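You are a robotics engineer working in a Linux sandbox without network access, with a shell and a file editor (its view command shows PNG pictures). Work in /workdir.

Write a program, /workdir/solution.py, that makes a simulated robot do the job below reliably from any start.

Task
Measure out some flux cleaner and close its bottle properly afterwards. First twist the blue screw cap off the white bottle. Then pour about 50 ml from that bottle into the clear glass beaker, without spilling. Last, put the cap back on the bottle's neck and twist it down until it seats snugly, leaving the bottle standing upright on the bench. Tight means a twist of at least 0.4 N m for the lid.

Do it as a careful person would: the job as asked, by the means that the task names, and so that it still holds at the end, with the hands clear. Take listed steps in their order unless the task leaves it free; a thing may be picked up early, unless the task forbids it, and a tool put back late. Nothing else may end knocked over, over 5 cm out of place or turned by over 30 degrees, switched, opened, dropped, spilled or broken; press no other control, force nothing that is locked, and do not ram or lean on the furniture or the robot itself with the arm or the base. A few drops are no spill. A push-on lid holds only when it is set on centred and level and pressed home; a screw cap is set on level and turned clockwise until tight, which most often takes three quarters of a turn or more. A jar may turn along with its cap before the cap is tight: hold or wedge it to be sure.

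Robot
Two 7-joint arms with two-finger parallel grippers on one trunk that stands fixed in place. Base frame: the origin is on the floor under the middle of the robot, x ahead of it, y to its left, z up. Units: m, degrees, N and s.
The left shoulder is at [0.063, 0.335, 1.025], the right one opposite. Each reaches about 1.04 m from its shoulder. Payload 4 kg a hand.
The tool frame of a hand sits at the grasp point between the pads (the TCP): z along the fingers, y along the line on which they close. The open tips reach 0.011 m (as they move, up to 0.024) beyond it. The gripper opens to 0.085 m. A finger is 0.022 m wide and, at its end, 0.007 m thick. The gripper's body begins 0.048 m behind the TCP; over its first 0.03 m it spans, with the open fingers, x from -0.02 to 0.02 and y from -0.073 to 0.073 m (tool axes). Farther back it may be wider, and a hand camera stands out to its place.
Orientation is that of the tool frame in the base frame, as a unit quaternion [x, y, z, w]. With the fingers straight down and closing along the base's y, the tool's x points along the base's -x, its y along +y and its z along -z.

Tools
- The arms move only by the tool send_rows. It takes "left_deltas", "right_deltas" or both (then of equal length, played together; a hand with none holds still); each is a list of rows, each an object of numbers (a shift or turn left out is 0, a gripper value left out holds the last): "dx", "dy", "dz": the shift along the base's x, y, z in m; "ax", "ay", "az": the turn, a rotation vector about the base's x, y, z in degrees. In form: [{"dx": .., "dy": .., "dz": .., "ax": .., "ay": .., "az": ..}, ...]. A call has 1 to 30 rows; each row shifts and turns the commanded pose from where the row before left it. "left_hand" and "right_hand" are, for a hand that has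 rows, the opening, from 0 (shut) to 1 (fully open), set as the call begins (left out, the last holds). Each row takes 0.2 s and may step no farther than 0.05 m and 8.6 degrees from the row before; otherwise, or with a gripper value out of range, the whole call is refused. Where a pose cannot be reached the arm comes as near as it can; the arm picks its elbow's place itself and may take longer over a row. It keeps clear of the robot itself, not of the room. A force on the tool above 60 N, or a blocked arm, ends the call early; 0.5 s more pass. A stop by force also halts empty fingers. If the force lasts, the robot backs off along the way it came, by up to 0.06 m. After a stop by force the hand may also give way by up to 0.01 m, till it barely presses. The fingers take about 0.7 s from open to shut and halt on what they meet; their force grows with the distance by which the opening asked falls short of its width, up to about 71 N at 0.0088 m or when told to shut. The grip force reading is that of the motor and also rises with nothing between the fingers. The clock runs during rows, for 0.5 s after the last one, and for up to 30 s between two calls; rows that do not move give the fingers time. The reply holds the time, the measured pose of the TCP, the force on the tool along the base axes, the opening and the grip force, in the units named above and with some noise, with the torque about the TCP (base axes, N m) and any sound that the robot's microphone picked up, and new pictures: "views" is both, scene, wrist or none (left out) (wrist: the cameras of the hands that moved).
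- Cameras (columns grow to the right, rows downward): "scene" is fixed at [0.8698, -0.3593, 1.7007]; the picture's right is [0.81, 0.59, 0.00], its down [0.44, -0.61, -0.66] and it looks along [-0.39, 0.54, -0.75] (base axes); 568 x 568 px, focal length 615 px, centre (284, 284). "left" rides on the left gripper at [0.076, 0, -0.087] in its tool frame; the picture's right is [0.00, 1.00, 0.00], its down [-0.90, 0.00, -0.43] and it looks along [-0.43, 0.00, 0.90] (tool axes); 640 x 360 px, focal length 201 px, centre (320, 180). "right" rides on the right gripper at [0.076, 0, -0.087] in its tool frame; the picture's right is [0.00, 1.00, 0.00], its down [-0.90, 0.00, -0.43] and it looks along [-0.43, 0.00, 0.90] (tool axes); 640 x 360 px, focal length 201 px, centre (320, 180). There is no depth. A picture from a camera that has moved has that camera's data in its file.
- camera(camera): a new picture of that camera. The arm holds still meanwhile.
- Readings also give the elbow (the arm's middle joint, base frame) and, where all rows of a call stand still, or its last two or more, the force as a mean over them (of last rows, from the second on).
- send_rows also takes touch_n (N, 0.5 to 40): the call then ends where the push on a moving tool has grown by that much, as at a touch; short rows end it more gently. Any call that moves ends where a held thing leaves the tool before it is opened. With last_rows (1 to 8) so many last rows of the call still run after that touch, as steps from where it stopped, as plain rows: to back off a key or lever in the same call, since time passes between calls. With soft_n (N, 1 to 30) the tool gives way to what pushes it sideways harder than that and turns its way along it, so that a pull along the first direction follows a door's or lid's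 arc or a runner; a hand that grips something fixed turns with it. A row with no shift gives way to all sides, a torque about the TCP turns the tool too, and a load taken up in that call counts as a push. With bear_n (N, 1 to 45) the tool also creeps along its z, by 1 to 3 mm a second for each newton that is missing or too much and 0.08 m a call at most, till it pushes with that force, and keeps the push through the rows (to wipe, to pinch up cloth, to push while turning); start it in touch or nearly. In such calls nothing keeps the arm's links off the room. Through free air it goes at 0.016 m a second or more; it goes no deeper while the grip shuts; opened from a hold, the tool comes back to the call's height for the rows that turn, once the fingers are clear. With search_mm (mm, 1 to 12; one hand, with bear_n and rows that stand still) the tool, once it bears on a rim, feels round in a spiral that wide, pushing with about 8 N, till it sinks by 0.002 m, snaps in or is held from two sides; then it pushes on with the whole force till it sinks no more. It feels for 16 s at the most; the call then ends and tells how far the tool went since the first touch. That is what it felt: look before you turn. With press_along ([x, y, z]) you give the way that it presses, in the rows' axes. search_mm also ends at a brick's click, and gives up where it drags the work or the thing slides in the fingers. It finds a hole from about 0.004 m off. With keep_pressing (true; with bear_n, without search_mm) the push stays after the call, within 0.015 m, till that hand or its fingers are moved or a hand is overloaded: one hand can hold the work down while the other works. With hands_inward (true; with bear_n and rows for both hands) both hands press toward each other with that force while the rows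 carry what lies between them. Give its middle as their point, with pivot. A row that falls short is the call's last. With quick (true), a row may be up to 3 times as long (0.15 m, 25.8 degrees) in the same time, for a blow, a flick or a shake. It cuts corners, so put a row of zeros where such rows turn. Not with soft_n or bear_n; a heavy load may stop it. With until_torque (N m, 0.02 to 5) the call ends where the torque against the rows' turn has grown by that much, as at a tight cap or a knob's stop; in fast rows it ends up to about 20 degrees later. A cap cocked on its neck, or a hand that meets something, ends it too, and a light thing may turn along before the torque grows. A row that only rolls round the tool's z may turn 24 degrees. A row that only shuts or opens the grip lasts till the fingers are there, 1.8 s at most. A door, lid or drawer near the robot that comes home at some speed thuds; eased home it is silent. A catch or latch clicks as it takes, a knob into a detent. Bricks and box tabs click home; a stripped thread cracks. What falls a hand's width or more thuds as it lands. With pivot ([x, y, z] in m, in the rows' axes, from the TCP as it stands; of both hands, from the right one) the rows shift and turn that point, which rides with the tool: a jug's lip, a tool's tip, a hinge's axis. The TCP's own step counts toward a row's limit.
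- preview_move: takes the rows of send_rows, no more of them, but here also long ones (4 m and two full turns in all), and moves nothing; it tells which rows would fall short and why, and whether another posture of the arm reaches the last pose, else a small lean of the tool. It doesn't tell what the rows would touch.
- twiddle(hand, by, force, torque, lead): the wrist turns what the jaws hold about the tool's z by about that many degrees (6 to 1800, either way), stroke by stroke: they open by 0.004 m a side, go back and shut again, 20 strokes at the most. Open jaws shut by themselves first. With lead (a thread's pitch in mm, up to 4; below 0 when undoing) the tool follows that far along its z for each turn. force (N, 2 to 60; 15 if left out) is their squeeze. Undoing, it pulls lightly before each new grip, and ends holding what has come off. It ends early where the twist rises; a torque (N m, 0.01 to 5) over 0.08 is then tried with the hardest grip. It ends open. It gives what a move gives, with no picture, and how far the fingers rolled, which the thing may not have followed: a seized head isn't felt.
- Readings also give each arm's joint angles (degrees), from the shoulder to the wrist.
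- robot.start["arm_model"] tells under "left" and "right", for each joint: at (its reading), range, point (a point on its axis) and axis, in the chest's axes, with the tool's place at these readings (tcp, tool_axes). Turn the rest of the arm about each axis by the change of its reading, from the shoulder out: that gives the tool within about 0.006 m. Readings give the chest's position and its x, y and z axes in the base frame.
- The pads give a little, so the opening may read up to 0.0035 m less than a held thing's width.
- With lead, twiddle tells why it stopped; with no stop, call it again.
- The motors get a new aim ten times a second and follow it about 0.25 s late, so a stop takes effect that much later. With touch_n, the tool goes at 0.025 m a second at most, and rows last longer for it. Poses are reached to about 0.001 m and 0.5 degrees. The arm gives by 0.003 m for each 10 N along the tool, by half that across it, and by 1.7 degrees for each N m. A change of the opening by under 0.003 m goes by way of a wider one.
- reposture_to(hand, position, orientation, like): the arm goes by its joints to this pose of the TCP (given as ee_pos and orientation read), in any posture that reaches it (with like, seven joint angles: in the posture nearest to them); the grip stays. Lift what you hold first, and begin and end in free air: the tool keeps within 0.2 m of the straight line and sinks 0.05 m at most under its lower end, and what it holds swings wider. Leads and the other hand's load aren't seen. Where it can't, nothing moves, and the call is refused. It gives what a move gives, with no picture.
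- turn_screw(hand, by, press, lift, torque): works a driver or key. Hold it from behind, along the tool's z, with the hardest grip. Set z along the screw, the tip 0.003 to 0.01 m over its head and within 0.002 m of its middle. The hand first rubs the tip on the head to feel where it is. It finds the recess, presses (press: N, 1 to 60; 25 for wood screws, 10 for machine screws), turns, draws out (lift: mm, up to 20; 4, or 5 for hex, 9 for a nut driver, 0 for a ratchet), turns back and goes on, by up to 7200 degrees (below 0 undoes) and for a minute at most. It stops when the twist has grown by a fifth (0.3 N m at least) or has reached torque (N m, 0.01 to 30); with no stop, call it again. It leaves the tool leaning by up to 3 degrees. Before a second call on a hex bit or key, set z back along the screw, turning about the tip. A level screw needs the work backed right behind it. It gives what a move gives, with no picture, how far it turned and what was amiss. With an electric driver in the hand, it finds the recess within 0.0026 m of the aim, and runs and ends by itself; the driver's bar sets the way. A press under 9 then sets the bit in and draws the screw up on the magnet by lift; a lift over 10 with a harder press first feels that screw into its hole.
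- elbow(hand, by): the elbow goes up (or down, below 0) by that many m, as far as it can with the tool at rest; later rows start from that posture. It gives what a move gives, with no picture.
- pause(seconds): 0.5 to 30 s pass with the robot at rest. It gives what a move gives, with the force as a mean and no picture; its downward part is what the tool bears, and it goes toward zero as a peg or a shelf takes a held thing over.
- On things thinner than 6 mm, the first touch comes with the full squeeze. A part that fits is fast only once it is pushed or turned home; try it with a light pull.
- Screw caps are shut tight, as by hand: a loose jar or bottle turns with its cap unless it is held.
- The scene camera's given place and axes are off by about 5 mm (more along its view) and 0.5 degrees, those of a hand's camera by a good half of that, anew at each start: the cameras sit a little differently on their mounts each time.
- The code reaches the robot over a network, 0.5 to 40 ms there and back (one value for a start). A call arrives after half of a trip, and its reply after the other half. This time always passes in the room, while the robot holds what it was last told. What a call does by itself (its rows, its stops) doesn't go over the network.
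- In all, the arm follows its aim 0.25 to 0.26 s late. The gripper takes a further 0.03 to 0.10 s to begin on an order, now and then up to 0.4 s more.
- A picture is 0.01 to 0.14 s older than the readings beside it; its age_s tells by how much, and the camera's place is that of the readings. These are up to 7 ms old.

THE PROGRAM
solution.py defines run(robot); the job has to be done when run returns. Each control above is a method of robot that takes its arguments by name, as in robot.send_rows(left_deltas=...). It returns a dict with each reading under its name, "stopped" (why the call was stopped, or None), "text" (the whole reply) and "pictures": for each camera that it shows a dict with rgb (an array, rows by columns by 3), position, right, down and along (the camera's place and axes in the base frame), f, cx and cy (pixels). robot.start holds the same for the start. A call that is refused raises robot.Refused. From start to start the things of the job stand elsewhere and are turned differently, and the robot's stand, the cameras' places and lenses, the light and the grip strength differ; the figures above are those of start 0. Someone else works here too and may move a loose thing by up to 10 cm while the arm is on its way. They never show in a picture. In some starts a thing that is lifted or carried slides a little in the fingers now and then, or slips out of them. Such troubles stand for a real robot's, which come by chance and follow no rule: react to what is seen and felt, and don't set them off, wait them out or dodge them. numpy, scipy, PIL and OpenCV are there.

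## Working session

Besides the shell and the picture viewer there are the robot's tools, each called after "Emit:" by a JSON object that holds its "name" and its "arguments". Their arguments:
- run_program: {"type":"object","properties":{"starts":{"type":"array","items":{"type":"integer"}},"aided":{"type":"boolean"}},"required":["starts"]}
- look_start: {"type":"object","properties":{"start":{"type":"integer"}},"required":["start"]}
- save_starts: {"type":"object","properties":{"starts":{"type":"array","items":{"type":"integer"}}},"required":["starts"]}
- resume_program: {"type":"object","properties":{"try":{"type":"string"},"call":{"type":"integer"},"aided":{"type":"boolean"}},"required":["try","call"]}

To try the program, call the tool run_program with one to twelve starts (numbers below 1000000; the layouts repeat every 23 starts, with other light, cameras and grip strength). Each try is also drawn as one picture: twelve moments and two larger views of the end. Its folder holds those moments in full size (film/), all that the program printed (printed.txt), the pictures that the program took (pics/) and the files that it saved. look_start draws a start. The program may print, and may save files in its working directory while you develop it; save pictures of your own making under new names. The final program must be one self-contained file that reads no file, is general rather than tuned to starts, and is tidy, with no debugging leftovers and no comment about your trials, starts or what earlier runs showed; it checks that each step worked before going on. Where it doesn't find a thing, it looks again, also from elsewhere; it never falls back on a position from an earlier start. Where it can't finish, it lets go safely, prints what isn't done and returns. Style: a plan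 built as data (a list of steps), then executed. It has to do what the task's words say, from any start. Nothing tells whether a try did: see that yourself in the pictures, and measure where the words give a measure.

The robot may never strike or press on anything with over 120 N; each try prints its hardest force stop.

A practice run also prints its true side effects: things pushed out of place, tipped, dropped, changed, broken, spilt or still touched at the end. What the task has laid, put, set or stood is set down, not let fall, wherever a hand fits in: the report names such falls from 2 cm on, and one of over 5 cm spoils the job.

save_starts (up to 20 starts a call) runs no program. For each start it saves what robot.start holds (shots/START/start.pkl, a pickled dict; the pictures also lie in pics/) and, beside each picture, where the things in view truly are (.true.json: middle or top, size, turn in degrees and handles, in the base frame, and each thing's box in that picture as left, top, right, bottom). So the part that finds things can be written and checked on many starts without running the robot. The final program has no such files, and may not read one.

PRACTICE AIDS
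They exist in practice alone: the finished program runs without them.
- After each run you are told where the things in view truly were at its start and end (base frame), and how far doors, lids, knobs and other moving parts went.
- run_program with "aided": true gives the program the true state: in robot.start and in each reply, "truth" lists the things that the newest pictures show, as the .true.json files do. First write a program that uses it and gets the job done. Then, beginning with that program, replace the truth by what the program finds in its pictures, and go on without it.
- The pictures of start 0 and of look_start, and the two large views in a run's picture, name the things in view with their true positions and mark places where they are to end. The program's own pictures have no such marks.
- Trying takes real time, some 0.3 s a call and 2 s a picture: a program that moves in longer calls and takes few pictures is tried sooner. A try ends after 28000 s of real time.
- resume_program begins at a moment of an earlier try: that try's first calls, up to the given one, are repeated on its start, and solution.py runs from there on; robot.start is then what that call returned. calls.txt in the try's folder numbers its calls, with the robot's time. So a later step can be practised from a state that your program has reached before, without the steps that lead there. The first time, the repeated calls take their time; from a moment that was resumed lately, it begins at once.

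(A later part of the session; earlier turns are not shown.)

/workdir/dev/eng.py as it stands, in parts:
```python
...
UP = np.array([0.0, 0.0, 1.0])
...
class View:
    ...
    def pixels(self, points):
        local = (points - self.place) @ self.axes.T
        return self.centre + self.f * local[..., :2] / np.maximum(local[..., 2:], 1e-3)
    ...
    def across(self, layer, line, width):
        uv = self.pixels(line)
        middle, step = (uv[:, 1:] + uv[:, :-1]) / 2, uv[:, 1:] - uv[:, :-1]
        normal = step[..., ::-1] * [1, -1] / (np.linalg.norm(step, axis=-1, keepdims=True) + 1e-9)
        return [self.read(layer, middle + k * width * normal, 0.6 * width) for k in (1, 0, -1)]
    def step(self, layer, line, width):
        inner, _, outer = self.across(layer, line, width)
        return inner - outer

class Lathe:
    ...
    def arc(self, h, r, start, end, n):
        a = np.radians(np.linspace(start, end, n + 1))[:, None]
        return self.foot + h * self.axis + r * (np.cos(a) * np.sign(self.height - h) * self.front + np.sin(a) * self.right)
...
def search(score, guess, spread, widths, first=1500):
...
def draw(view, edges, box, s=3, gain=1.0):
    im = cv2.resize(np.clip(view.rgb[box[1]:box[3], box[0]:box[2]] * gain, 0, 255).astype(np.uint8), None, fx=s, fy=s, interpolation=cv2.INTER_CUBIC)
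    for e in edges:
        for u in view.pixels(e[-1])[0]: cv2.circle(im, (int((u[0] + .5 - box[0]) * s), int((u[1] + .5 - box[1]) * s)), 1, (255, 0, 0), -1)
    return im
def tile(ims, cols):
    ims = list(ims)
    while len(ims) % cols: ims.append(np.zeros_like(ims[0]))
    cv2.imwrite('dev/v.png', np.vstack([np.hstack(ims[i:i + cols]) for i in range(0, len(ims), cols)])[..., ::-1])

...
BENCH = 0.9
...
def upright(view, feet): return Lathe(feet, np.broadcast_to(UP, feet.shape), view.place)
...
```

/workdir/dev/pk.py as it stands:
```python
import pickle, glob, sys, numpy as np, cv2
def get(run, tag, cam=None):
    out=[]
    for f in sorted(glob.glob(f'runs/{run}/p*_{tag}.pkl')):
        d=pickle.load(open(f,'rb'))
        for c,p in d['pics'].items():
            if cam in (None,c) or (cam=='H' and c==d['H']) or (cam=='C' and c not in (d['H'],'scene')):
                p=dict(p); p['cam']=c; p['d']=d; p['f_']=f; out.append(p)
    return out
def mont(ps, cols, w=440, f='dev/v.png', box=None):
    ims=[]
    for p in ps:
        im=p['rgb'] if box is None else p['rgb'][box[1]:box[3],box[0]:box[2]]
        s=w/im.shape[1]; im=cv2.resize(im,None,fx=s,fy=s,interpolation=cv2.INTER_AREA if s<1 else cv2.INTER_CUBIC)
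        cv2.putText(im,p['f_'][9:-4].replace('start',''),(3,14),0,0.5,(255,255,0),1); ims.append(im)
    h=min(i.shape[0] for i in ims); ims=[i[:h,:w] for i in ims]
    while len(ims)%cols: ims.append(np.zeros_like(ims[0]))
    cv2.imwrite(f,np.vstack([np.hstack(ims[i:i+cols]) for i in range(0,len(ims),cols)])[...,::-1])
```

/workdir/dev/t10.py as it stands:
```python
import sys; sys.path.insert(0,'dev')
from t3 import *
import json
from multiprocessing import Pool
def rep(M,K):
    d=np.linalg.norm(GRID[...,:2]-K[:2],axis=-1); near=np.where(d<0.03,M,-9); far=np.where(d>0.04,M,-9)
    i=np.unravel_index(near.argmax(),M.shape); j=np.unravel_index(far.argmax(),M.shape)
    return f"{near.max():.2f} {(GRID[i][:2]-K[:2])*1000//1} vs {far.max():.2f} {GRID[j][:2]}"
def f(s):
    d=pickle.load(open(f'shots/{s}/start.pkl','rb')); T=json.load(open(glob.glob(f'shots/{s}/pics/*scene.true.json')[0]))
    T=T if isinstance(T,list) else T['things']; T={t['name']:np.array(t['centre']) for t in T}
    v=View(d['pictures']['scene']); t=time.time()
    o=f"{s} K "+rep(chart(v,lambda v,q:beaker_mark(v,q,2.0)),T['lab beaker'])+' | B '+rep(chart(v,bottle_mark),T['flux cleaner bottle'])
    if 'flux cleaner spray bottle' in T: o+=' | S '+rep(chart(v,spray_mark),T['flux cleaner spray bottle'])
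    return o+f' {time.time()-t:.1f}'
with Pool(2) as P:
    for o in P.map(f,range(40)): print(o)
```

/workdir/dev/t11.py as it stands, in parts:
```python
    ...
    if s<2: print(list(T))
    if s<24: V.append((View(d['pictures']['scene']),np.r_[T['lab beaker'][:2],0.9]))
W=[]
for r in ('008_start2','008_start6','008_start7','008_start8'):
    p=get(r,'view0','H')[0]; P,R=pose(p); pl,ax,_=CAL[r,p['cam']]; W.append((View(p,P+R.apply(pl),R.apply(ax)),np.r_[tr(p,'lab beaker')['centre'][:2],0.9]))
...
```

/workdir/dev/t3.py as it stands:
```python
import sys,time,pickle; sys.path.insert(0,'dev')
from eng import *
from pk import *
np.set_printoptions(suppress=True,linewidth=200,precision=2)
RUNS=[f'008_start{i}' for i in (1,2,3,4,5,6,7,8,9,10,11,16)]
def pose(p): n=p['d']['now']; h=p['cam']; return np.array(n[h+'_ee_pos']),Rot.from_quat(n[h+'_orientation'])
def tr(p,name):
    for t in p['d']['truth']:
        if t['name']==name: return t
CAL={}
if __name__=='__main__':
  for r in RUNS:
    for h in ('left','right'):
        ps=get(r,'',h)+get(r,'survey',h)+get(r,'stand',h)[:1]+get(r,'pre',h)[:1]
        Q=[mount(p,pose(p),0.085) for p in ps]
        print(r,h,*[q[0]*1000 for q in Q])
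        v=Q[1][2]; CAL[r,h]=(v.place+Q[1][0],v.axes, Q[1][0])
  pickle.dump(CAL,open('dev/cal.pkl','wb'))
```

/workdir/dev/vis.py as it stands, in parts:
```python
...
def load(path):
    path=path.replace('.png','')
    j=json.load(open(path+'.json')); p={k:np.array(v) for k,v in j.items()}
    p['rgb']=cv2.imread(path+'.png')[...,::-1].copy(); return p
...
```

```bash
cd /workdir; cat >> dev/eng.py <<'E'

def groove(view, line, w):
    inner, middle, outer = view.across('grey', line, w)
    return np.tanh(((inner + outer) / 2 - 0.25 * abs(inner - outer) - middle) / (0.035 * (inner + outer) + 0.01))
def beaker_mark(view, feet, w):
    L = upright(view, feet)
    return 0.6 * np.maximum(groove(view, L.arc(0.0955, 0.0346, 0, 360, 28), w), -0.3).mean(1) + 0.4 * np.maximum(groove(view, L.arc(0.002, 0.024, 0, 360, 16), 1.3 * w), -0.3).mean(1)
XS, YS = np.arange(0.45, 1.3, 0.003), np.arange(-0.5, 0.55, 0.003)
GRID = np.stack(np.broadcast_arrays(XS[:, None], YS, BENCH), -1)
E
sed -i "s/+' | B '+rep(chart(v,bottle_mark),T\['flux cleaner bottle'\])//" dev/t10.py; OMP_NUM_THREADS=1 python dev/t10.py | paste - - 
```

```text
0 K 0.41 [ 3. -3.] vs 0.15 [ 0.48 -0.2 ] 1.0	1 K 0.71 [-4.  2.] vs 0.24 [0.74 0.28] 1.0
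2 K 0.67 [-8. -4.] vs 0.18 [1.03 0.35] 0.8	3 K 0.78 [6. 5.] vs 0.17 [ 1.22 -0.37] 0.9
4 K 0.53 [  2. -15.] vs 0.14 [ 0.45 -0.35] 0.9	5 K 0.76 [-6.  8.] vs 0.48 [ 0.63 -0.42] 0.9
6 K 0.61 [ 6. -4.] vs 0.19 [ 0.57 -0.36] 1.0	7 K 0.81 [0. 9.] vs 0.50 [ 0.74 -0.5 ] 0.9
8 K 0.62 [ 3. -2.] vs 0.19 [ 0.56 -0.42] 0.9	9 K 0.82 [  3. -10.] vs 0.23 [0.76 0.32] 0.9
10 K 0.76 [-6. -4.] vs 0.22 [ 0.56 -0.48] 0.9	11 K 0.71 [ 0. -3.] vs 0.19 [0.88 0.21] 0.9
12 K 0.62 [ 9. 12.] vs 0.19 [ 0.63 -0.35] 1.0	13 K 0.67 [-9. -2.] vs 0.20 [0.95 0.54] 1.0
14 K 0.71 [ 8. 12.] vs 0.20 [0.93 0.28] 0.8	15 K 0.56 [-3. -7.] vs 0.18 [ 0.55 -0.48] 1.0
16 K 0.37 [  1. -13.] vs 0.21 [1. 0.] 1.1	17 K 0.72 [ 0. -8.] vs 0.18 [0.91 0.43] 0.9
18 K 0.60 [-3. -8.] vs 0.19 [0.87 0.33] 1.0	19 K 0.58 [7. 8.] vs 0.15 [ 0.52 -0.14] 0.8
20 K 0.51 [-1.  8.] vs 0.16 [0.76 0.54] 1.0	21 K 0.69 [  3. -10.] vs 0.18 [ 0.56 -0.33] 1.1
22 K 0.58 [ 7. -2.] vs 0.18 [ 0.77 -0.13] 1.1	23 K 0.68 [-6. -6.] vs 0.17 [ 0.56 -0.4 ] 1.0
24 K 0.60 [ -7. -10.] vs 0.23 [0.56 0.41] 1.0	25 K 0.87 [-5.  5.] vs 0.20 [ 0.56 -0.45] 0.9
26 K 0.82 [-9. 11.] vs 0.19 [ 0.6  -0.46] 0.9	27 K 0.28 [-4.  3.] vs 0.08 [0.92 0.5 ] 1.0
28 K 0.85 [3. 8.] vs 0.54 [ 0.59 -0.46] 1.0	29 K 0.62 [-9.  8.] vs 0.21 [0.91 0.55] 1.0
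30 K 0.70 [ 0. -9.] vs 0.24 [0.92 0.37] 1.1	31 K 0.91 [ 3. -5.] vs 0.19 [ 0.56 -0.33] 0.8
32 K 0.72 [-12.  -4.] vs 0.14 [ 0.54 -0.37] 0.8	33 K 0.29 [-9. 17.] vs 0.22 [0.71 0.49] 0.8
34 K 0.59 [-6. -6.] vs 0.18 [0.89 0.48] 0.8	35 K 0.75 [ 6. -3.] vs 0.19 [0.72 0.24] 1.0
36 K 0.66 [-6.  7.] vs 0.49 [ 0.81 -0.49] 0.9	37 K 0.69 [ 5. -6.] vs 0.18 [ 0.57 -0.45] 0.8
38 K 0.48 [ 3. 11.] vs 0.13 [0.49 0.3 ] 1.0	39 K 0.71 [-8. -4.] vs 0.24 [1.13 0.55] 1.0
```

```bash
cd /workdir; cat > dev/t12.py <<'E'
import sys; sys.path.insert(0,'dev')
from t3 import *
CAL=pickle.load(open('dev/cal.pkl','rb'))
ims=[]
for r in ('008_start2','008_start6','008_start7','008_start8'):
  for tag in ('view0','view1','view2','view3'):
    p=get(r,tag,'H')[0]; P,R=pose(p); pl,ax,_=CAL[r,p['cam']]; v=View(p,P+R.apply(pl),R.apply(ax)); K=np.r_[tr(p,'lab beaker')['centre'][:2],0.9]
    q,m=search(lambda q,w:beaker_mark(v,q,w),K,[0.03,0.03,0.002],(4,2.5,1.5),2000)
    def sc(x,w):
        L=upright(v,np.tile(q,(len(x),1))); return np.tanh(v.step('tint',L.arc(x[:,0,None,None],x[:,1,None,None],0,360,60),w)/0.05).mean(1)
    x,mm=search(sc,[0.016,0.033],[0.016,0.002],(3,2),400)
    H=np.arange(0,0.03,0.0015); prof=sc(np.c_[H,H*0+0.033],2)
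    print(r[9:],tag,(q-K)*1000,round(m,2),x*1000,round(mm,2),(prof*100).astype(int))
    t=cv2.GaussianBlur(v.layers['tint'],(0,0),0.8); med=np.median(t[100:200,450:560]); vv=View(p,v.place,v.axes); vv.rgb=np.repeat(((t-med)*900+110)[...,None],3,2)
    L=upright(v,q[None]); ims.append(draw(vv,[(L.arc(x[0],x[1],0,360,40),),(L.arc(0.002,0.024,0,360,16),)],(435,90,575,200),3))
tile(ims,4)
E
python dev/t12.py
```

```text
2 view0 [-1.86  0.98 -0.14] 0.49 [ 8.68 33.93] 0.16 [-4 -5 -2  5 12 14 13 11 11 11 12 12  7  0 -3 -1  0  4  7 10]
2 view1 [-3.59  2.8   1.29] 0.27 [ 9.12 33.26] 0.54 [-4  0  8 21 37 49 53 52 47 38 27 18 12  5  0 -1  1  6  9 10]
2 view2 [-0.99  0.38 -0.96] 0.19 [15.55 33.66] 0.51 [ 0  6 15 20 18 15 14 18 27 39 47 49 44 36 24 15 10  8  9 12]
2 view3 [-4.48  3.18  2.  ] 0.23 [24.89 31.88] 0.45 [ 3  2  1  4 12 17 17 15 14 14 17 21 26 29 33 37 38 37 31 21]
6 view0 [-2.42  0.56  0.2 ] 0.54 [26.54 34.27] 0.14 [ -9 -15 -14  -2   9   9   3   0   0   4   6   3  -2  -5  -6  -1   3   7  10  11]
6 view1 [-1.96  1.   -0.59] 0.41 [ 5.42 33.18] 0.56 [ 5 18 39 53 55 48 35 19  7  4  2  0 -1 -1  1  3  5  8  9 11]
6 view2 [-2.77  1.57  0.06] 0.27 [15.14 32.86] 0.51 [ 1  4 12 18 18 12  9 15 29 44 50 45 31 15  6  5  7  9 10 11]
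6 view3 [-5.81  3.91  1.91] 0.26 [21.82 32.7 ] 0.45 [ 1  1  0  3 10 17 18 15 10  7 10 18 28 37 43 43 36 28 22 16]
7 view0 [-4.17 -0.64  0.4 ] 0.4 [29.13 32.17] 0.16 [-2 -1 -2 -1  0  3  3  1  0  1  6  8  5  0 -2  0  6 10 11 13]
7 view1 [-2.96 -0.69 -0.3 ] 0.29 [ 7.59 32.68] 0.48 [ 1  8 20 34 44 47 44 32 16  5  2  0 -1  0  3  8 11 13 15 15]
7 view2 [-1.52 -1.02 -1.77] 0.19 [14.47 33.11] 0.45 [ 0  6 10 11  9  8 10 17 31 42 44 34 18  6  3  3  5  7 10 11]
7 view3 [ 6.91 -0.94 -1.97] 0.12 [14.65 35.  ] 0.43 [ 0  0  0 -2 -5 -7 -5  0  8 17 23 25 24 21 16 10  3 -1 -2 -1]
8 view0 [-0.69  0.56 -0.95] 0.52 [ 1.07 35.  ] 0.01 [ -2  -6  -5  -1   0  -4 -11 -15 -16 -13  -7  -3   0  -2  -4  -5  -5  -5  -4  -3]
8 view1 [-0.52  0.22 -0.94] 0.39 [ 5.59 33.48] 0.51 [ 7 18 33 45 48 43 35 21  4 -5 -6 -2  0  0  0 -1 -1 -1 -2 -2]
8 view2 [ 4.39 -1.9  -2.  ] 0.27 [14.71 32.49] 0.46 [ 0 -3 -1  2  5  8 15 26 35 42 44 36 22 10  4  3  2  2  4  5]
8 view3 [ 6.72 -3.26 -2.  ] 0.19 [16.14 33.41] 0.43 [ 1  5  8  7  5  3  6 12 21 32 41 42 34 24 14  8  6  5  6  7]
```

View /workdir/dev/v.png

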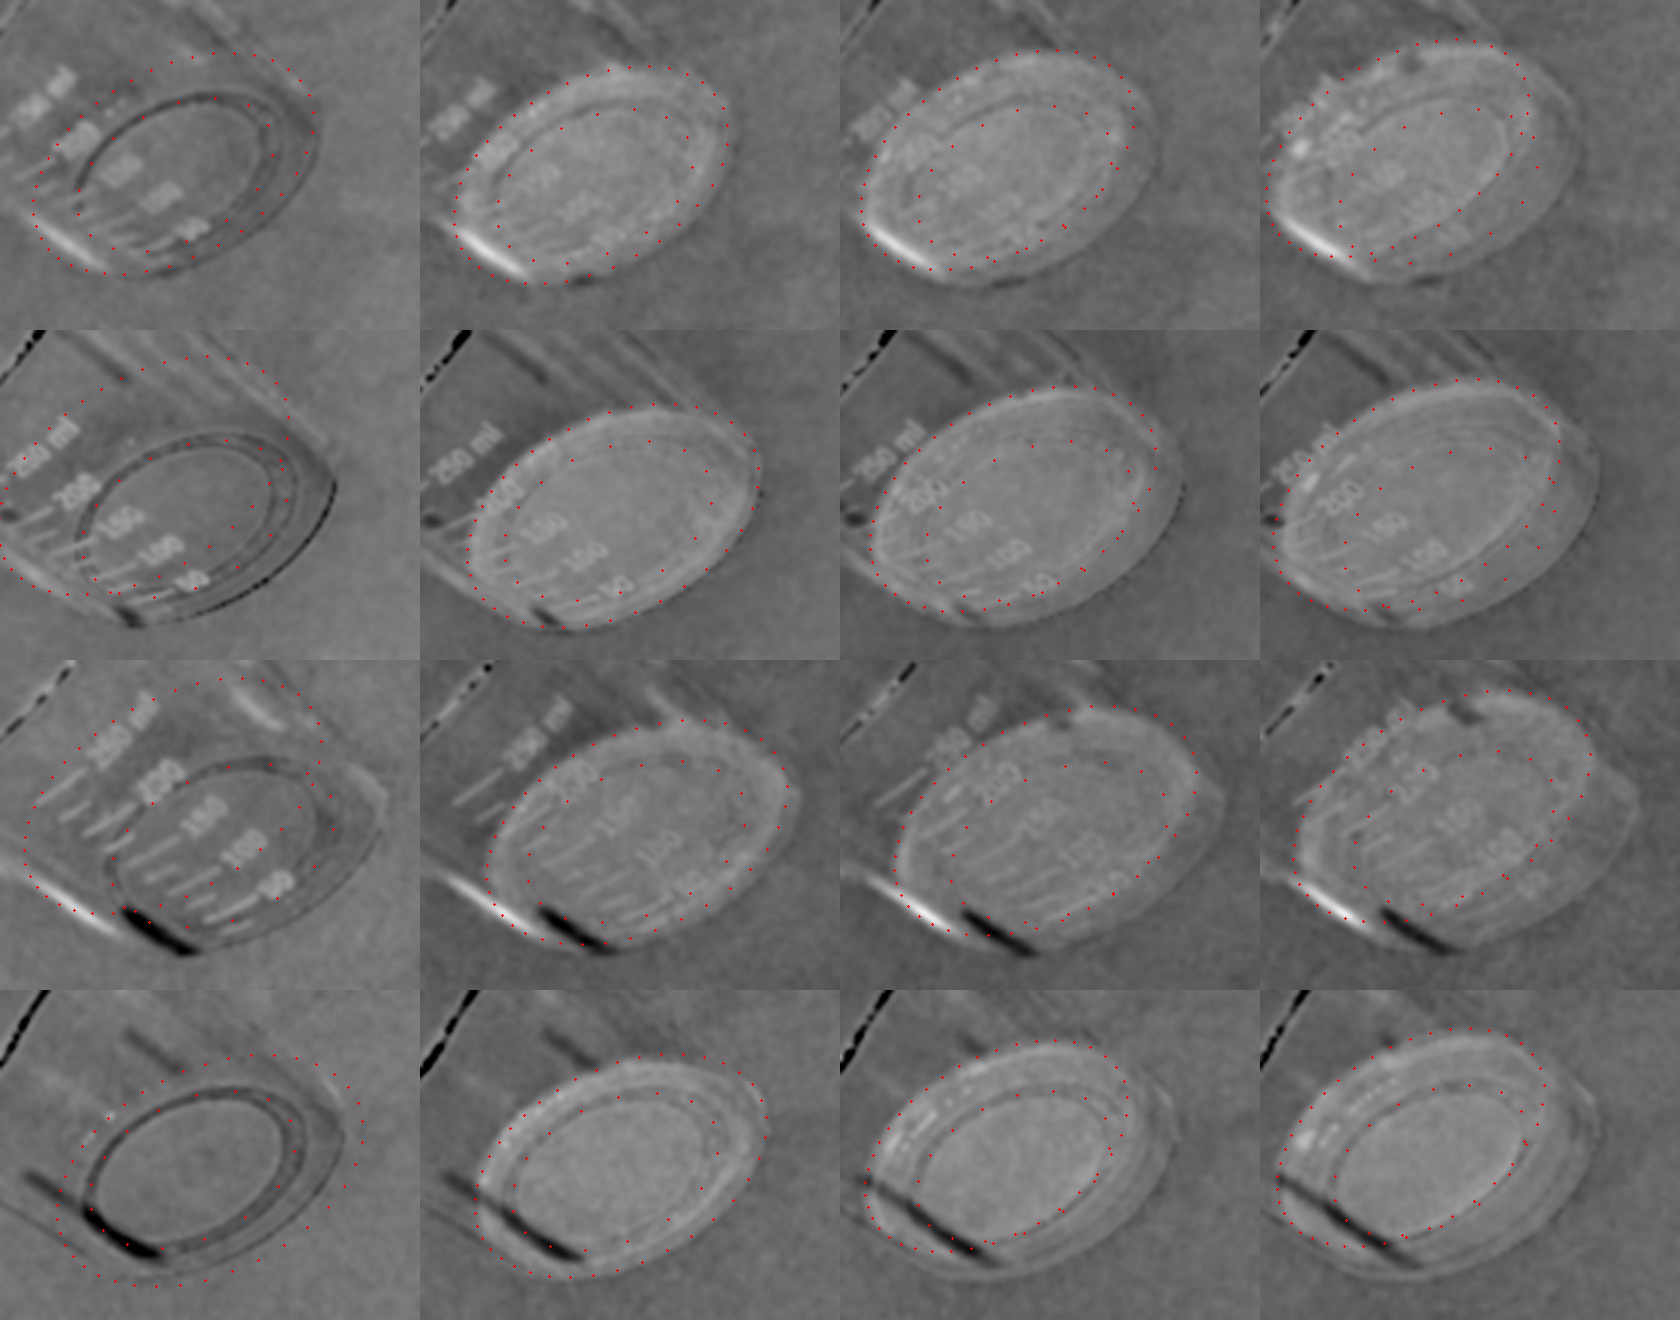

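```bash
cd /workdir; cat > dev/t13.py <<'E'
import sys; sys.path.insert(0,'dev')
from t3 import *
CAL=pickle.load(open('dev/cal.pkl','rb'))
ims=[]
for r in ('008_start6','008_start7','008_start2'):
  for tag in ('view0','view2'):
    p=get(r,tag,'H')[0]; P,R=pose(p); pl,ax,_=CAL[r,p['cam']]; v=View(p,P+R.apply(pl),R.apply(ax)); K=np.r_[tr(p,'lab beaker')['centre'][:2],0.9]
    if tag=='view0': q,m=search(lambda q,w:beaker_mark(v,q,w),K,[0.03,0.03,0.002],(4,2.5,1.5),2000)
    L=upright(v,q[None]); H=np.arange(0.1,-0.005,-0.00012)
    X=np.concatenate([L.arc(h,0.0346,-60,60,299) for h in H]); uv=v.pixels(X).astype(np.float32)
    im=cv2.remap(v.rgb,uv,None,cv2.INTER_CUBIC); im=np.clip((im-im.mean())*3+128,0,255).astype(np.uint8)
    for k in range(0,100,5):
        y=int((0.1-k/1000)/0.00012); cv2.line(im,(0,y),(14 if k%10==0 else 7,y),(255,0,0),1)
        if k%10==0: cv2.putText(im,str(k),(16,y+4),0,0.4,(255,0,0),1)
    ims.append(im)
tile(ims,6)
E
python dev/t13.py
```

```text
(no output)
```

View /workdir/dev/v.png

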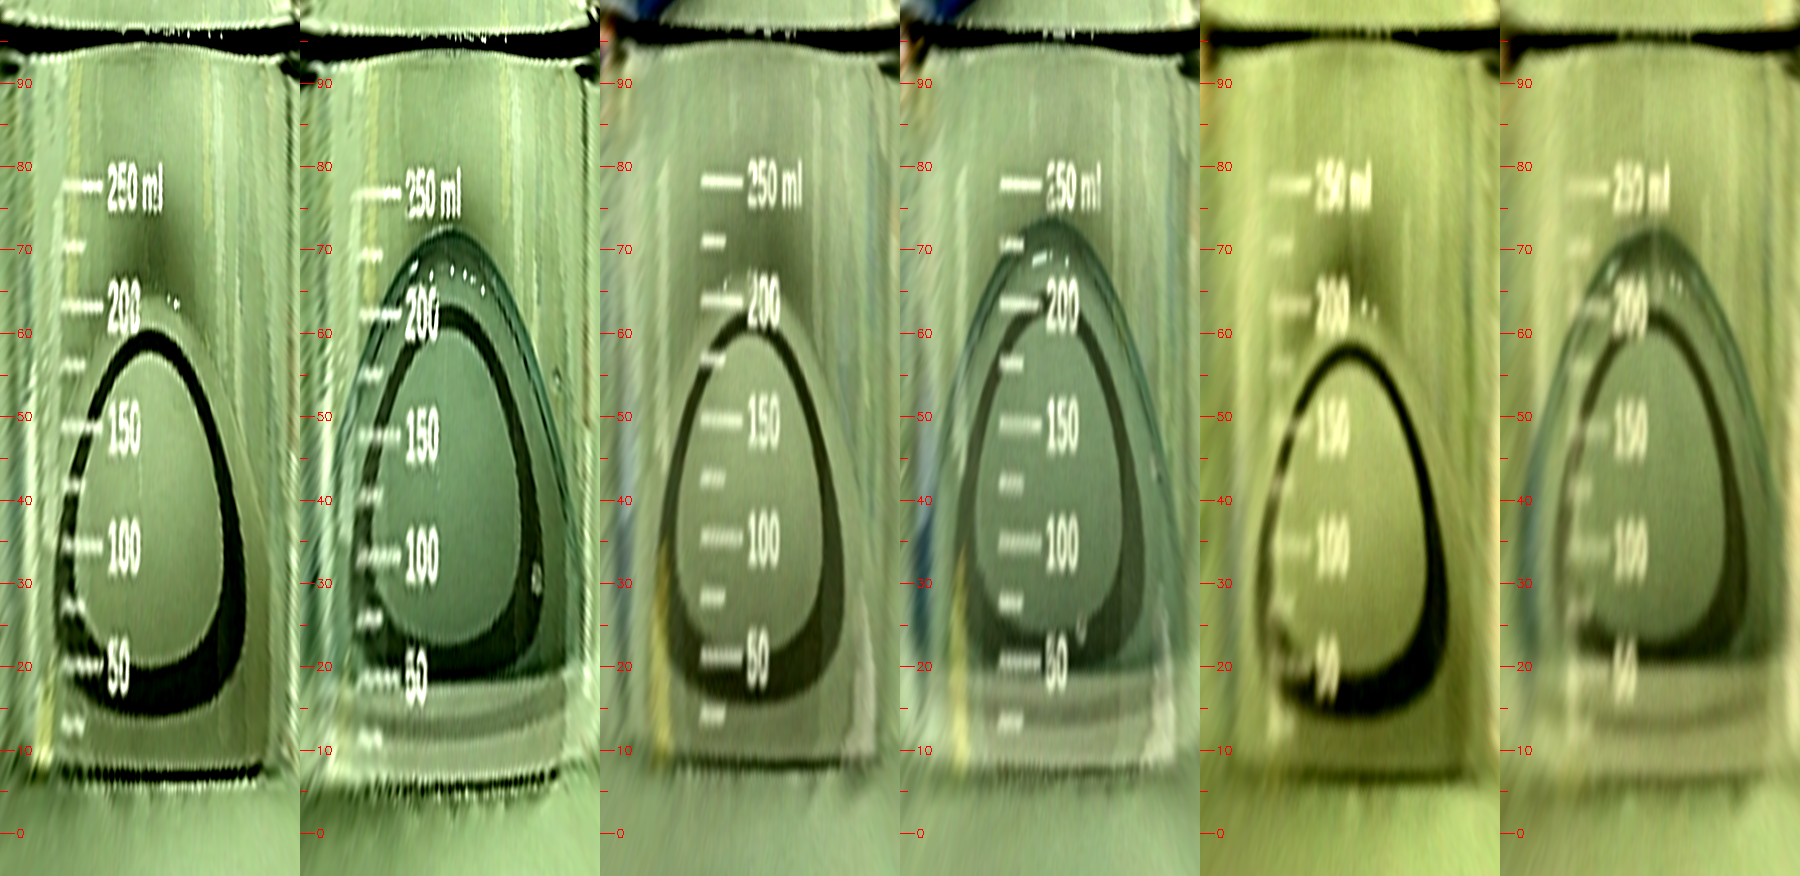

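```bash
cd /workdir; cat > dev/t14.py <<'E'
import sys; sys.path.insert(0,'dev')
from t3 import *
CAL=pickle.load(open('dev/cal.pkl','rb'))
def dark(v,line,w):
    a,m,b=v.across('grey',line,w); return np.tanh(((a+b)/2-m)/(a+b)*4).mean(1)
for r in ('008_start2','008_start6','008_start7','008_start8'):
  for mode in ('tcp','own'):
   o=[]
   for tag in ('view0','view1','view2','view3'):
    p=get(r,tag,'H')[0]; P,R=pose(p); pl,ax,_=CAL[r,p['cam']]; T=tr(p,'lab beaker'); y=np.radians(T['yaw'])
    K=np.r_[T['centre'][:2],0.9]-0.002*np.array([np.cos(y),np.sin(y),0])
    if tag=='view0': off=P+R.apply(pl)-p['position']
    v=View(p,P+R.apply(pl),R.apply(ax)) if mode=='tcp' else View(p,p['position']+off)
    side=np.cross(K-v.place,UP); side/=np.linalg.norm(side)
    q,m=search(lambda q,w:dark(v,upright(v,K+q[:,:1]*side+q[:,1:2]*UP).arc(0.0955,0.0346,-100,100,40),w),[0,0],[0.005,0.005],(2,1.5),200)
    o.append(q*1000)
    if tag=='view0':
        x,m=search(lambda x,w:dark(v,upright(v,K+x[:,:1]*side).arc(x[:,1,None,None],x[:,2,None,None],0,360,40),w),[0,0.003,0.024],[0.004,0.006,0.003],(3,2.5),400)
        z,m=search(lambda x,w:dark(v,upright(v,K+x[:,:1]*side).arc(x[:,1,None,None],x[:,2,None,None],-130,130,40),w),[0,0.095,0.035],[0.004,0.006,0.003],(2,1.5),400)
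   print(r[9:],mode,*o,'floor',x*1000,'rim',z*1000,T['yaw'])
E
python dev/t14.py
```

```text
2 tcp [ 2.25 -1.73] [ 2.04 -1.87] [ 2.07 -2.15] [ 2.36 -1.77] floor [ 1.69 -0.52 24.31] rim [ 2.03 93.99 34.91] -132.0
2 own [ 2.36 -1.86] [ 2.4  -1.54] [ 2.33 -2.06] [ 2.48 -1.79] floor [ 2.06 -0.72 24.3 ] rim [ 2.18 93.95 34.96] -132.0
6 tcp [ 2.7  -1.86] [ 1.93 -2.71] [ 2.34 -2.7 ] [ 2.36 -2.87] floor [ 2.59 -1.29 25.06] rim [ 2.58 94.09 35.1 ] -133.0
6 own [ 3.07 -2.14] [ 2.18 -2.78] [ 2.66 -2.49] [ 2.89 -2.99] floor [ 3.03 -1.8  25.  ] rim [ 2.97 93.8  35.08] -133.0
7 tcp [ 3.44 -2.49] [ 3.17 -2.5 ] [ 3.28 -2.82] [ 3.35 -2.39] floor [ 3.29 -2.22 24.94] rim [ 3.52 93.1  34.64] -92.0
7 own [ 3.31 -2.51] [ 3.1 -2.3] [ 3.22 -2.69] [ 3.14 -2.66] floor [ 3.13 -2.3  24.93] rim [ 3.41 93.   34.55] -92.0
8 tcp [ 0.03 -0.38] [-0.34 -0.26] [-0.12 -0.55] [-0.38 -0.55] floor [-0.68  2.6  23.55] rim [ 0.12 94.81 34.05] -38.0
8 own [0.25 0.03] [0.33 0.01] [ 0.06 -0.32] [ 0.33 -0.42] floor [-0.58  3.5  23.47] rim [ 0.27 95.22 34.08] -38.0
```

```bash
cd /workdir; sed -i "s/0.9\]-0.002\*/0.9]+0.002*/; s/('tcp','own')/('tcp',)/" dev/t14.py; python dev/t14.py
```

```text
2 tcp [-1.84 -1.22] [-1.99 -1.29] [-1.91 -1.56] [-1.64 -1.1 ] floor [-2.2   0.41 24.16] rim [-1.85 94.39 34.7 ] -132.0
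6 tcp [-1.28 -1.09] [-2.   -1.89] [-1.63 -1.92] [-1.5 -2. ] floor [-1.32 -0.04 24.85] rim [-1.23 94.65 34.83] -133.0
7 tcp [-0.53 -2.4 ] [-0.84 -2.42] [-0.71 -2.76] [-0.67 -2.35] floor [-0.73 -2.13 24.93] rim [-0.49 93.1  34.61] -92.0
8 tcp [-0.39 -3.05] [-0.41 -3.03] [-0.4  -3.24] [-0.91 -3.31] floor [-1.27 -1.84 24.15] rim [-0.48 92.81 34.99] -38.0
```

```bash
cd /workdir; for s in 1 4; do sed -n 1,40p runs/008_start$s/printed.txt | grep -E "gripped|lost|weight|pause" | cut -c1-260; done; python - <<'E'
import pickle,glob,numpy as np,json
d=pickle.load(open('shots/0/start.pkl','rb')); m=d['arm_model']['left']
print({k:(v if k!='joints' else v[-1]) for k,v in m.items()} if isinstance(m,dict) else m)
m=d['arm_model']['right']; print(m['joints'][-1] if 'joints' in m else '')
for s in range(23):
    T={}
    for f in glob.glob(f'shots/{s}/pics/*.true.json')+glob.glob(f'shots/{s+23}/pics/*.true.json'):
        J=json.load(open(f)); J=J if isinstance(J,list) else J['things']
        for t in J: T[t['name']]=t
    print(s,*[f"{n[-6:]} {np.round(T[n]['centre'][:2],2)}" for n in ('flux cleaner bottle','lab beaker','flux cleaner spray bottle','rubber stamp','steel parts dish') if n in T])
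E
```

```text
15 20.0 gripped send_rows  flux in hand [-47.2   4.   13.5] tilt 11 gap 0.0604;  
16 28.5 gripped pause  flux in hand [-48.3   4.7  13.7] tilt 11 gap 0.0604;  
weight [0.07, -0.03, -2.52]
43 72.1 view0 pause  flux in hand [ 29.7 -93.7 174.2] tilt 90 gap 0.0; lid in hand [-57.2 354.8 413.4] tilt 90 gap 0.0003;  
49 90.6 view1 pause  flux in hand [ 33.9 -94.7 173.9] tilt 90 gap 0.0; lid in hand [-57.2 354.8 413.4] tilt 90 gap 0.0003;  
15 23.2 gripped send_rows  flux in hand [-61.   -0.3  26.8] tilt 0 gap 0.0451;  
{'at': [28.06, 2.26, -2.43, 74.83, 0.09, 102.91, 149.53], 'range': [[-175.0, 175.0], [-126.0, 126.0], [-175.0, 175.0], [2.0, 145.0], [-175.0, 175.0], [-117.0, 117.0], [-175.0, 175.0]], 'point': [[0.06, 0.33, -0.1284], [0.0625, 0.3347, 0.0], [0.0728, 0.3365, 0.2102], [0.0769, 0.3271, 0.4204], [0.2488, 0.2186, 0.467], [0.3377, 0.1661, 0.4907], [0.3376, 0.1659, 0.3232]], 'axis': [[0.0, 0.0, -1.0], [0.4703, 0.8825, 0.0], [0.0348, -0.0185, 0.9992], [0.5073, 0.8618, -0.0017], [0.8402, -0.4942, 0.2234], [0.507, 0.862, -0.0001], [0.0, -0.0001, -1.0]], 'slides': [False, False, False, False, False, False, False], 'tcp': [0.3376, 0.1659, 0.1812], 'tool_axes': [[-1.0, -0.0001, 0.0], [-0.0001, 1.0, -0.0001], [0.0, -0.0001, -1.0]]}

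0 bottle [0.78 0.13] beaker [ 0.73 -0.  ]
1 bottle [ 0.72 -0.02] beaker [ 0.93 -0.02]
2 bottle [0.76 0.13] beaker [ 0.78 -0.07]
3 bottle [ 0.76 -0.09] beaker [ 0.95 -0.22]
4 bottle [0.63 0.27] beaker [0.65 0.06] s dish [ 0.7  -0.22]
5 bottle [0.65 0.01] beaker [ 0.84 -0.07] s dish [ 0.61 -0.12]
6 bottle [0.81 0.09] beaker [ 0.83 -0.05] s dish [ 0.68 -0.17]
7 bottle [0.73 0.2 ] beaker [0.91 0.19]
8 bottle [0.89 0.23] beaker [ 0.69 -0.01]
9 bottle [0.84 0.09] beaker [ 0.96 -0.02]
10 bottle [ 0.84 -0.06] beaker [0.87 0.04]
11 bottle [ 0.85 -0.07] beaker [ 0.8  -0.28]
12 bottle [0.7  0.19] beaker [0.84 0.03]
13 bottle [0.78 0.06] beaker [ 0.95 -0.13]
14 bottle [0.77 0.11] beaker [0.93 0.05]
15 bottle [0.64 0.15] beaker [0.8 0. ]
16 bottle [0.98 0.02] beaker [0.84 0.11]
17 bottle [0.81 0.23] beaker [0.68 0.06]
18 bottle [0.81 0.11] beaker [ 0.78 -0.06]
19 bottle [0.86 0.18] beaker [ 0.83 -0.12]
20 bottle [0.85 0.34] beaker [ 0.7  -0.03]
21 bottle [0.8  0.11] beaker [ 0.8  -0.09]
22 bottle [0.64 0.01] beaker [0.66 0.19]
```

```bash
cd /workdir; python -c "
import sys; sys.path.insert(0,'dev')
from pk import *
ps=get('008_start4','lost')[:2]+get('008_start4','stand')[1:2]+get('008_start1','work')
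for p in ps: p['rgb']=cv2.resize(p['rgb'],(640,360)) if p['cam']=='scene' else p['rgb']
mont(ps,2,640)
"; cat runs/008_start4/printed.txt | sed -n 12,26p | cut -c1-250; sed -n 12,22p runs/008_start1/printed.txt | cut -c1-250
```

```text
15 23.2 gripped send_rows  flux in hand [-61.   -0.3  26.8] tilt 0 gap 0.0451;  
SHORT right [1.0e-03 1.0e-04 1.1e-02] [45.6, 45.2, -5.4, 88.1, -15.5, -33.7, 15.4] ['time_s: 23.2', "right joints allow a turn about the tool's z of: [340.0, -350.0]"]
Traceback (most recent call last):
  File "solution.py", line 184, in run
    if b.follow(H,[(G+0.05*UP,R)],0.008) or b.now[H+'_finger_gap']<0.06:
       ~~~~~~~~^^^^^^^^^^^^^^^^^^^^^^^^^
  File "solution.py", line 122, in follow
    raise Trouble('short')
<run_path>.Trouble: short
15 20.0 gripped send_rows  flux in hand [-47.2   4.   13.5] tilt 11 gap 0.0604;  
16 28.5 gripped pause  flux in hand [-48.3   4.7  13.7] tilt 11 gap 0.0604;  
weight [0.07, -0.03, -2.52]
17 30.1 carry send_rows  flux in hand [-47.4   3.7  13.5] tilt 11 gap 0.0604;  
18 33.6 carry send_rows  flux in hand [-48.1   4.3  13.2] tilt 11 gap 0.0601;  
19 35.8 carry send_rows  flux in hand [-47.8   4.5  13.7] tilt 10 gap 0.0601;  
lid-mouth [-0.04575982 -0.01127546  0.01155121]
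21 38.7 work send_rows  flux in hand [-47.8   4.9  13.8] tilt 10 gap 0.0601;  
[2.2, 35.5, 20.1, 36.3, -26.5, 92.7, 128.5]
24 40.7 hover send_rows  flux in hand [-48.1   4.5  13. ] tilt 10 gap 0.0601;  
27 43.4 oncap twiddle  flux in hand [-48.1   4.6  13. ] tilt 10 gap 0.0601; lid in hand [-1.1 11.6 58. ] tilt 10 gap 0.0003; the jaws are shut, and hold nothing ['fingers rolled: 0.0', 'strokes: 0']
```

View /workdir/dev/v.png

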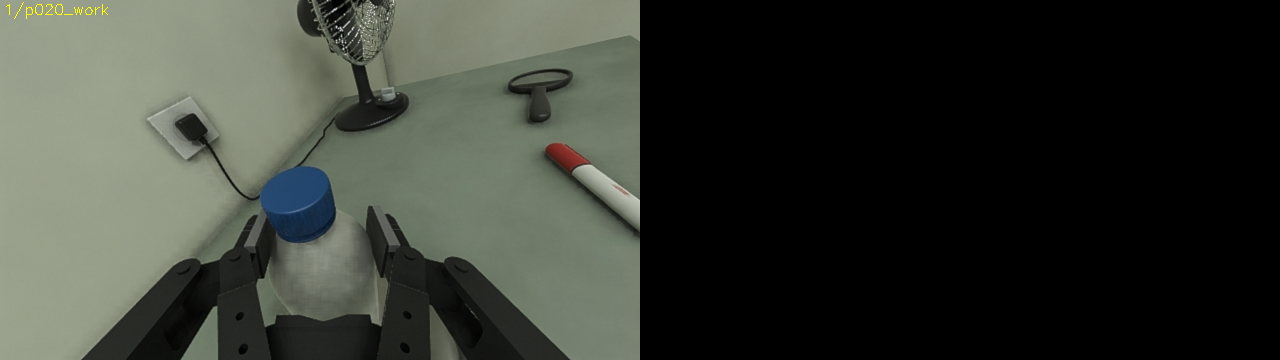

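```bash
cd /workdir; python - <<'E'
import pickle,glob,numpy as np
np.set_printoptions(precision=2,suppress=True)
for s in (1,2,3,4,5,6,7,8,9,10,11,16):
    T={}
    for f in sorted(glob.glob(f'runs/008_start{s}/p*.pkl'))[:6]:
        for t in pickle.load(open(f,'rb'))['truth']: T.setdefault(t['name'],t)
    print(s,*[f"{n[-6:]} {np.round(T[n]['centre'][:2],2)}" for n in ('flux cleaner bottle','lab beaker','flux cleaner spray bottle','rubber stamp','steel parts dish') if n in T])
print({n:(t.get('size'),t.get('foot_top_z')) for n,t in T.items()})
E
grep -h "joints allow" runs/008_start6/printed.txt | head -3; cat runs/008_start6/printed.txt | grep -E "twiddle" | cut -c1-400
```

```text
1 bottle [ 0.72 -0.02] beaker [ 0.93 -0.02] bottle [1.04 0.11]  stamp [0.76 0.43] s dish [ 0.74 -0.27]
2 bottle [0.76 0.13] beaker [ 0.78 -0.07] bottle [1.03 0.11]  stamp [0.91 0.43] s dish [ 0.73 -0.27]
3 bottle [ 0.76 -0.09] beaker [ 0.95 -0.22] bottle [1.03 0.11] s dish [ 0.73 -0.27]
4 bottle [0.63 0.27] beaker [0.65 0.06] bottle [1.   0.16]  stamp [0.91 0.48] s dish [ 0.7  -0.22]
5 bottle [0.65 0.01] beaker [ 0.84 -0.07] bottle [0.91 0.26] s dish [ 0.61 -0.12]
6 bottle [0.81 0.09] beaker [ 0.83 -0.05] bottle [0.98 0.21] s dish [ 0.68 -0.17]
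7 bottle [0.73 0.2 ] beaker [0.91 0.19] bottle [1.06 0.26]  stamp [0.91 0.53] s dish [ 0.76 -0.12]
8 bottle [0.89 0.23] beaker [ 0.69 -0.01] bottle [1.03 0.21]  stamp [0.91 0.53] s dish [ 0.73 -0.17]
9 bottle [0.84 0.09] beaker [ 0.96 -0.02] bottle [1.06 0.21] s dish [ 0.76 -0.17]
10 bottle [ 0.84 -0.06] beaker [0.87 0.04] bottle [0.98 0.11] s dish [ 0.68 -0.27]
11 bottle [ 0.85 -0.07] beaker [ 0.8  -0.28] bottle [0.97 0.16] s dish [ 0.67 -0.22]
16 bottle [0.98 0.02] beaker [0.84 0.11] bottle [1.19 0.21] s dish [ 0.89 -0.17]
{'flux cleaner bottle': ([0.068, 0.068, 0.168], [0.9, 1.068]), 'lab beaker': ([0.075, 0.071, 0.095], [0.9, 0.995]), 'lid': ([0.034, 0.034, 0.016], [1.055, 1.071]), 'steel parts dish': ([0.15, 0.146, 0.042], [0.9, 0.942]), 'flux cleaner spray bottle': ([0.099, 0.052, 0.225], [0.9, 1.125]), 'flux cleaner spray bottle trigger': (None, None), 'marker pen': ([0.135, 0.02, 0.018], [0.9, 0.918]), 'right side bench drawer': (None, None), 'lot card': ([0.127, 0.076, 0.0], [0.9, 0.9]), 'ink pad': ([0.11, 0.144, 0.016], [0.9, 0.916])}
27 87.4 oncap twiddle  flux in hand [-5.3 -0.1  2.5] tilt 22 gap 0.0671; lid in hand [ 0.4  0.  16.7] tilt 22 gap 0.0335; it has come off its thread and is still held ['fingers rolled: -391.0', 'strokes: 4']
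69 219.7 seton twiddle  flux in hand [-5.6  0.3  0.6] tilt 22 gap 0.0668; the twist at the wrist rose to the torque asked for ['fingers rolled: 554.0', 'strokes: 5']
```

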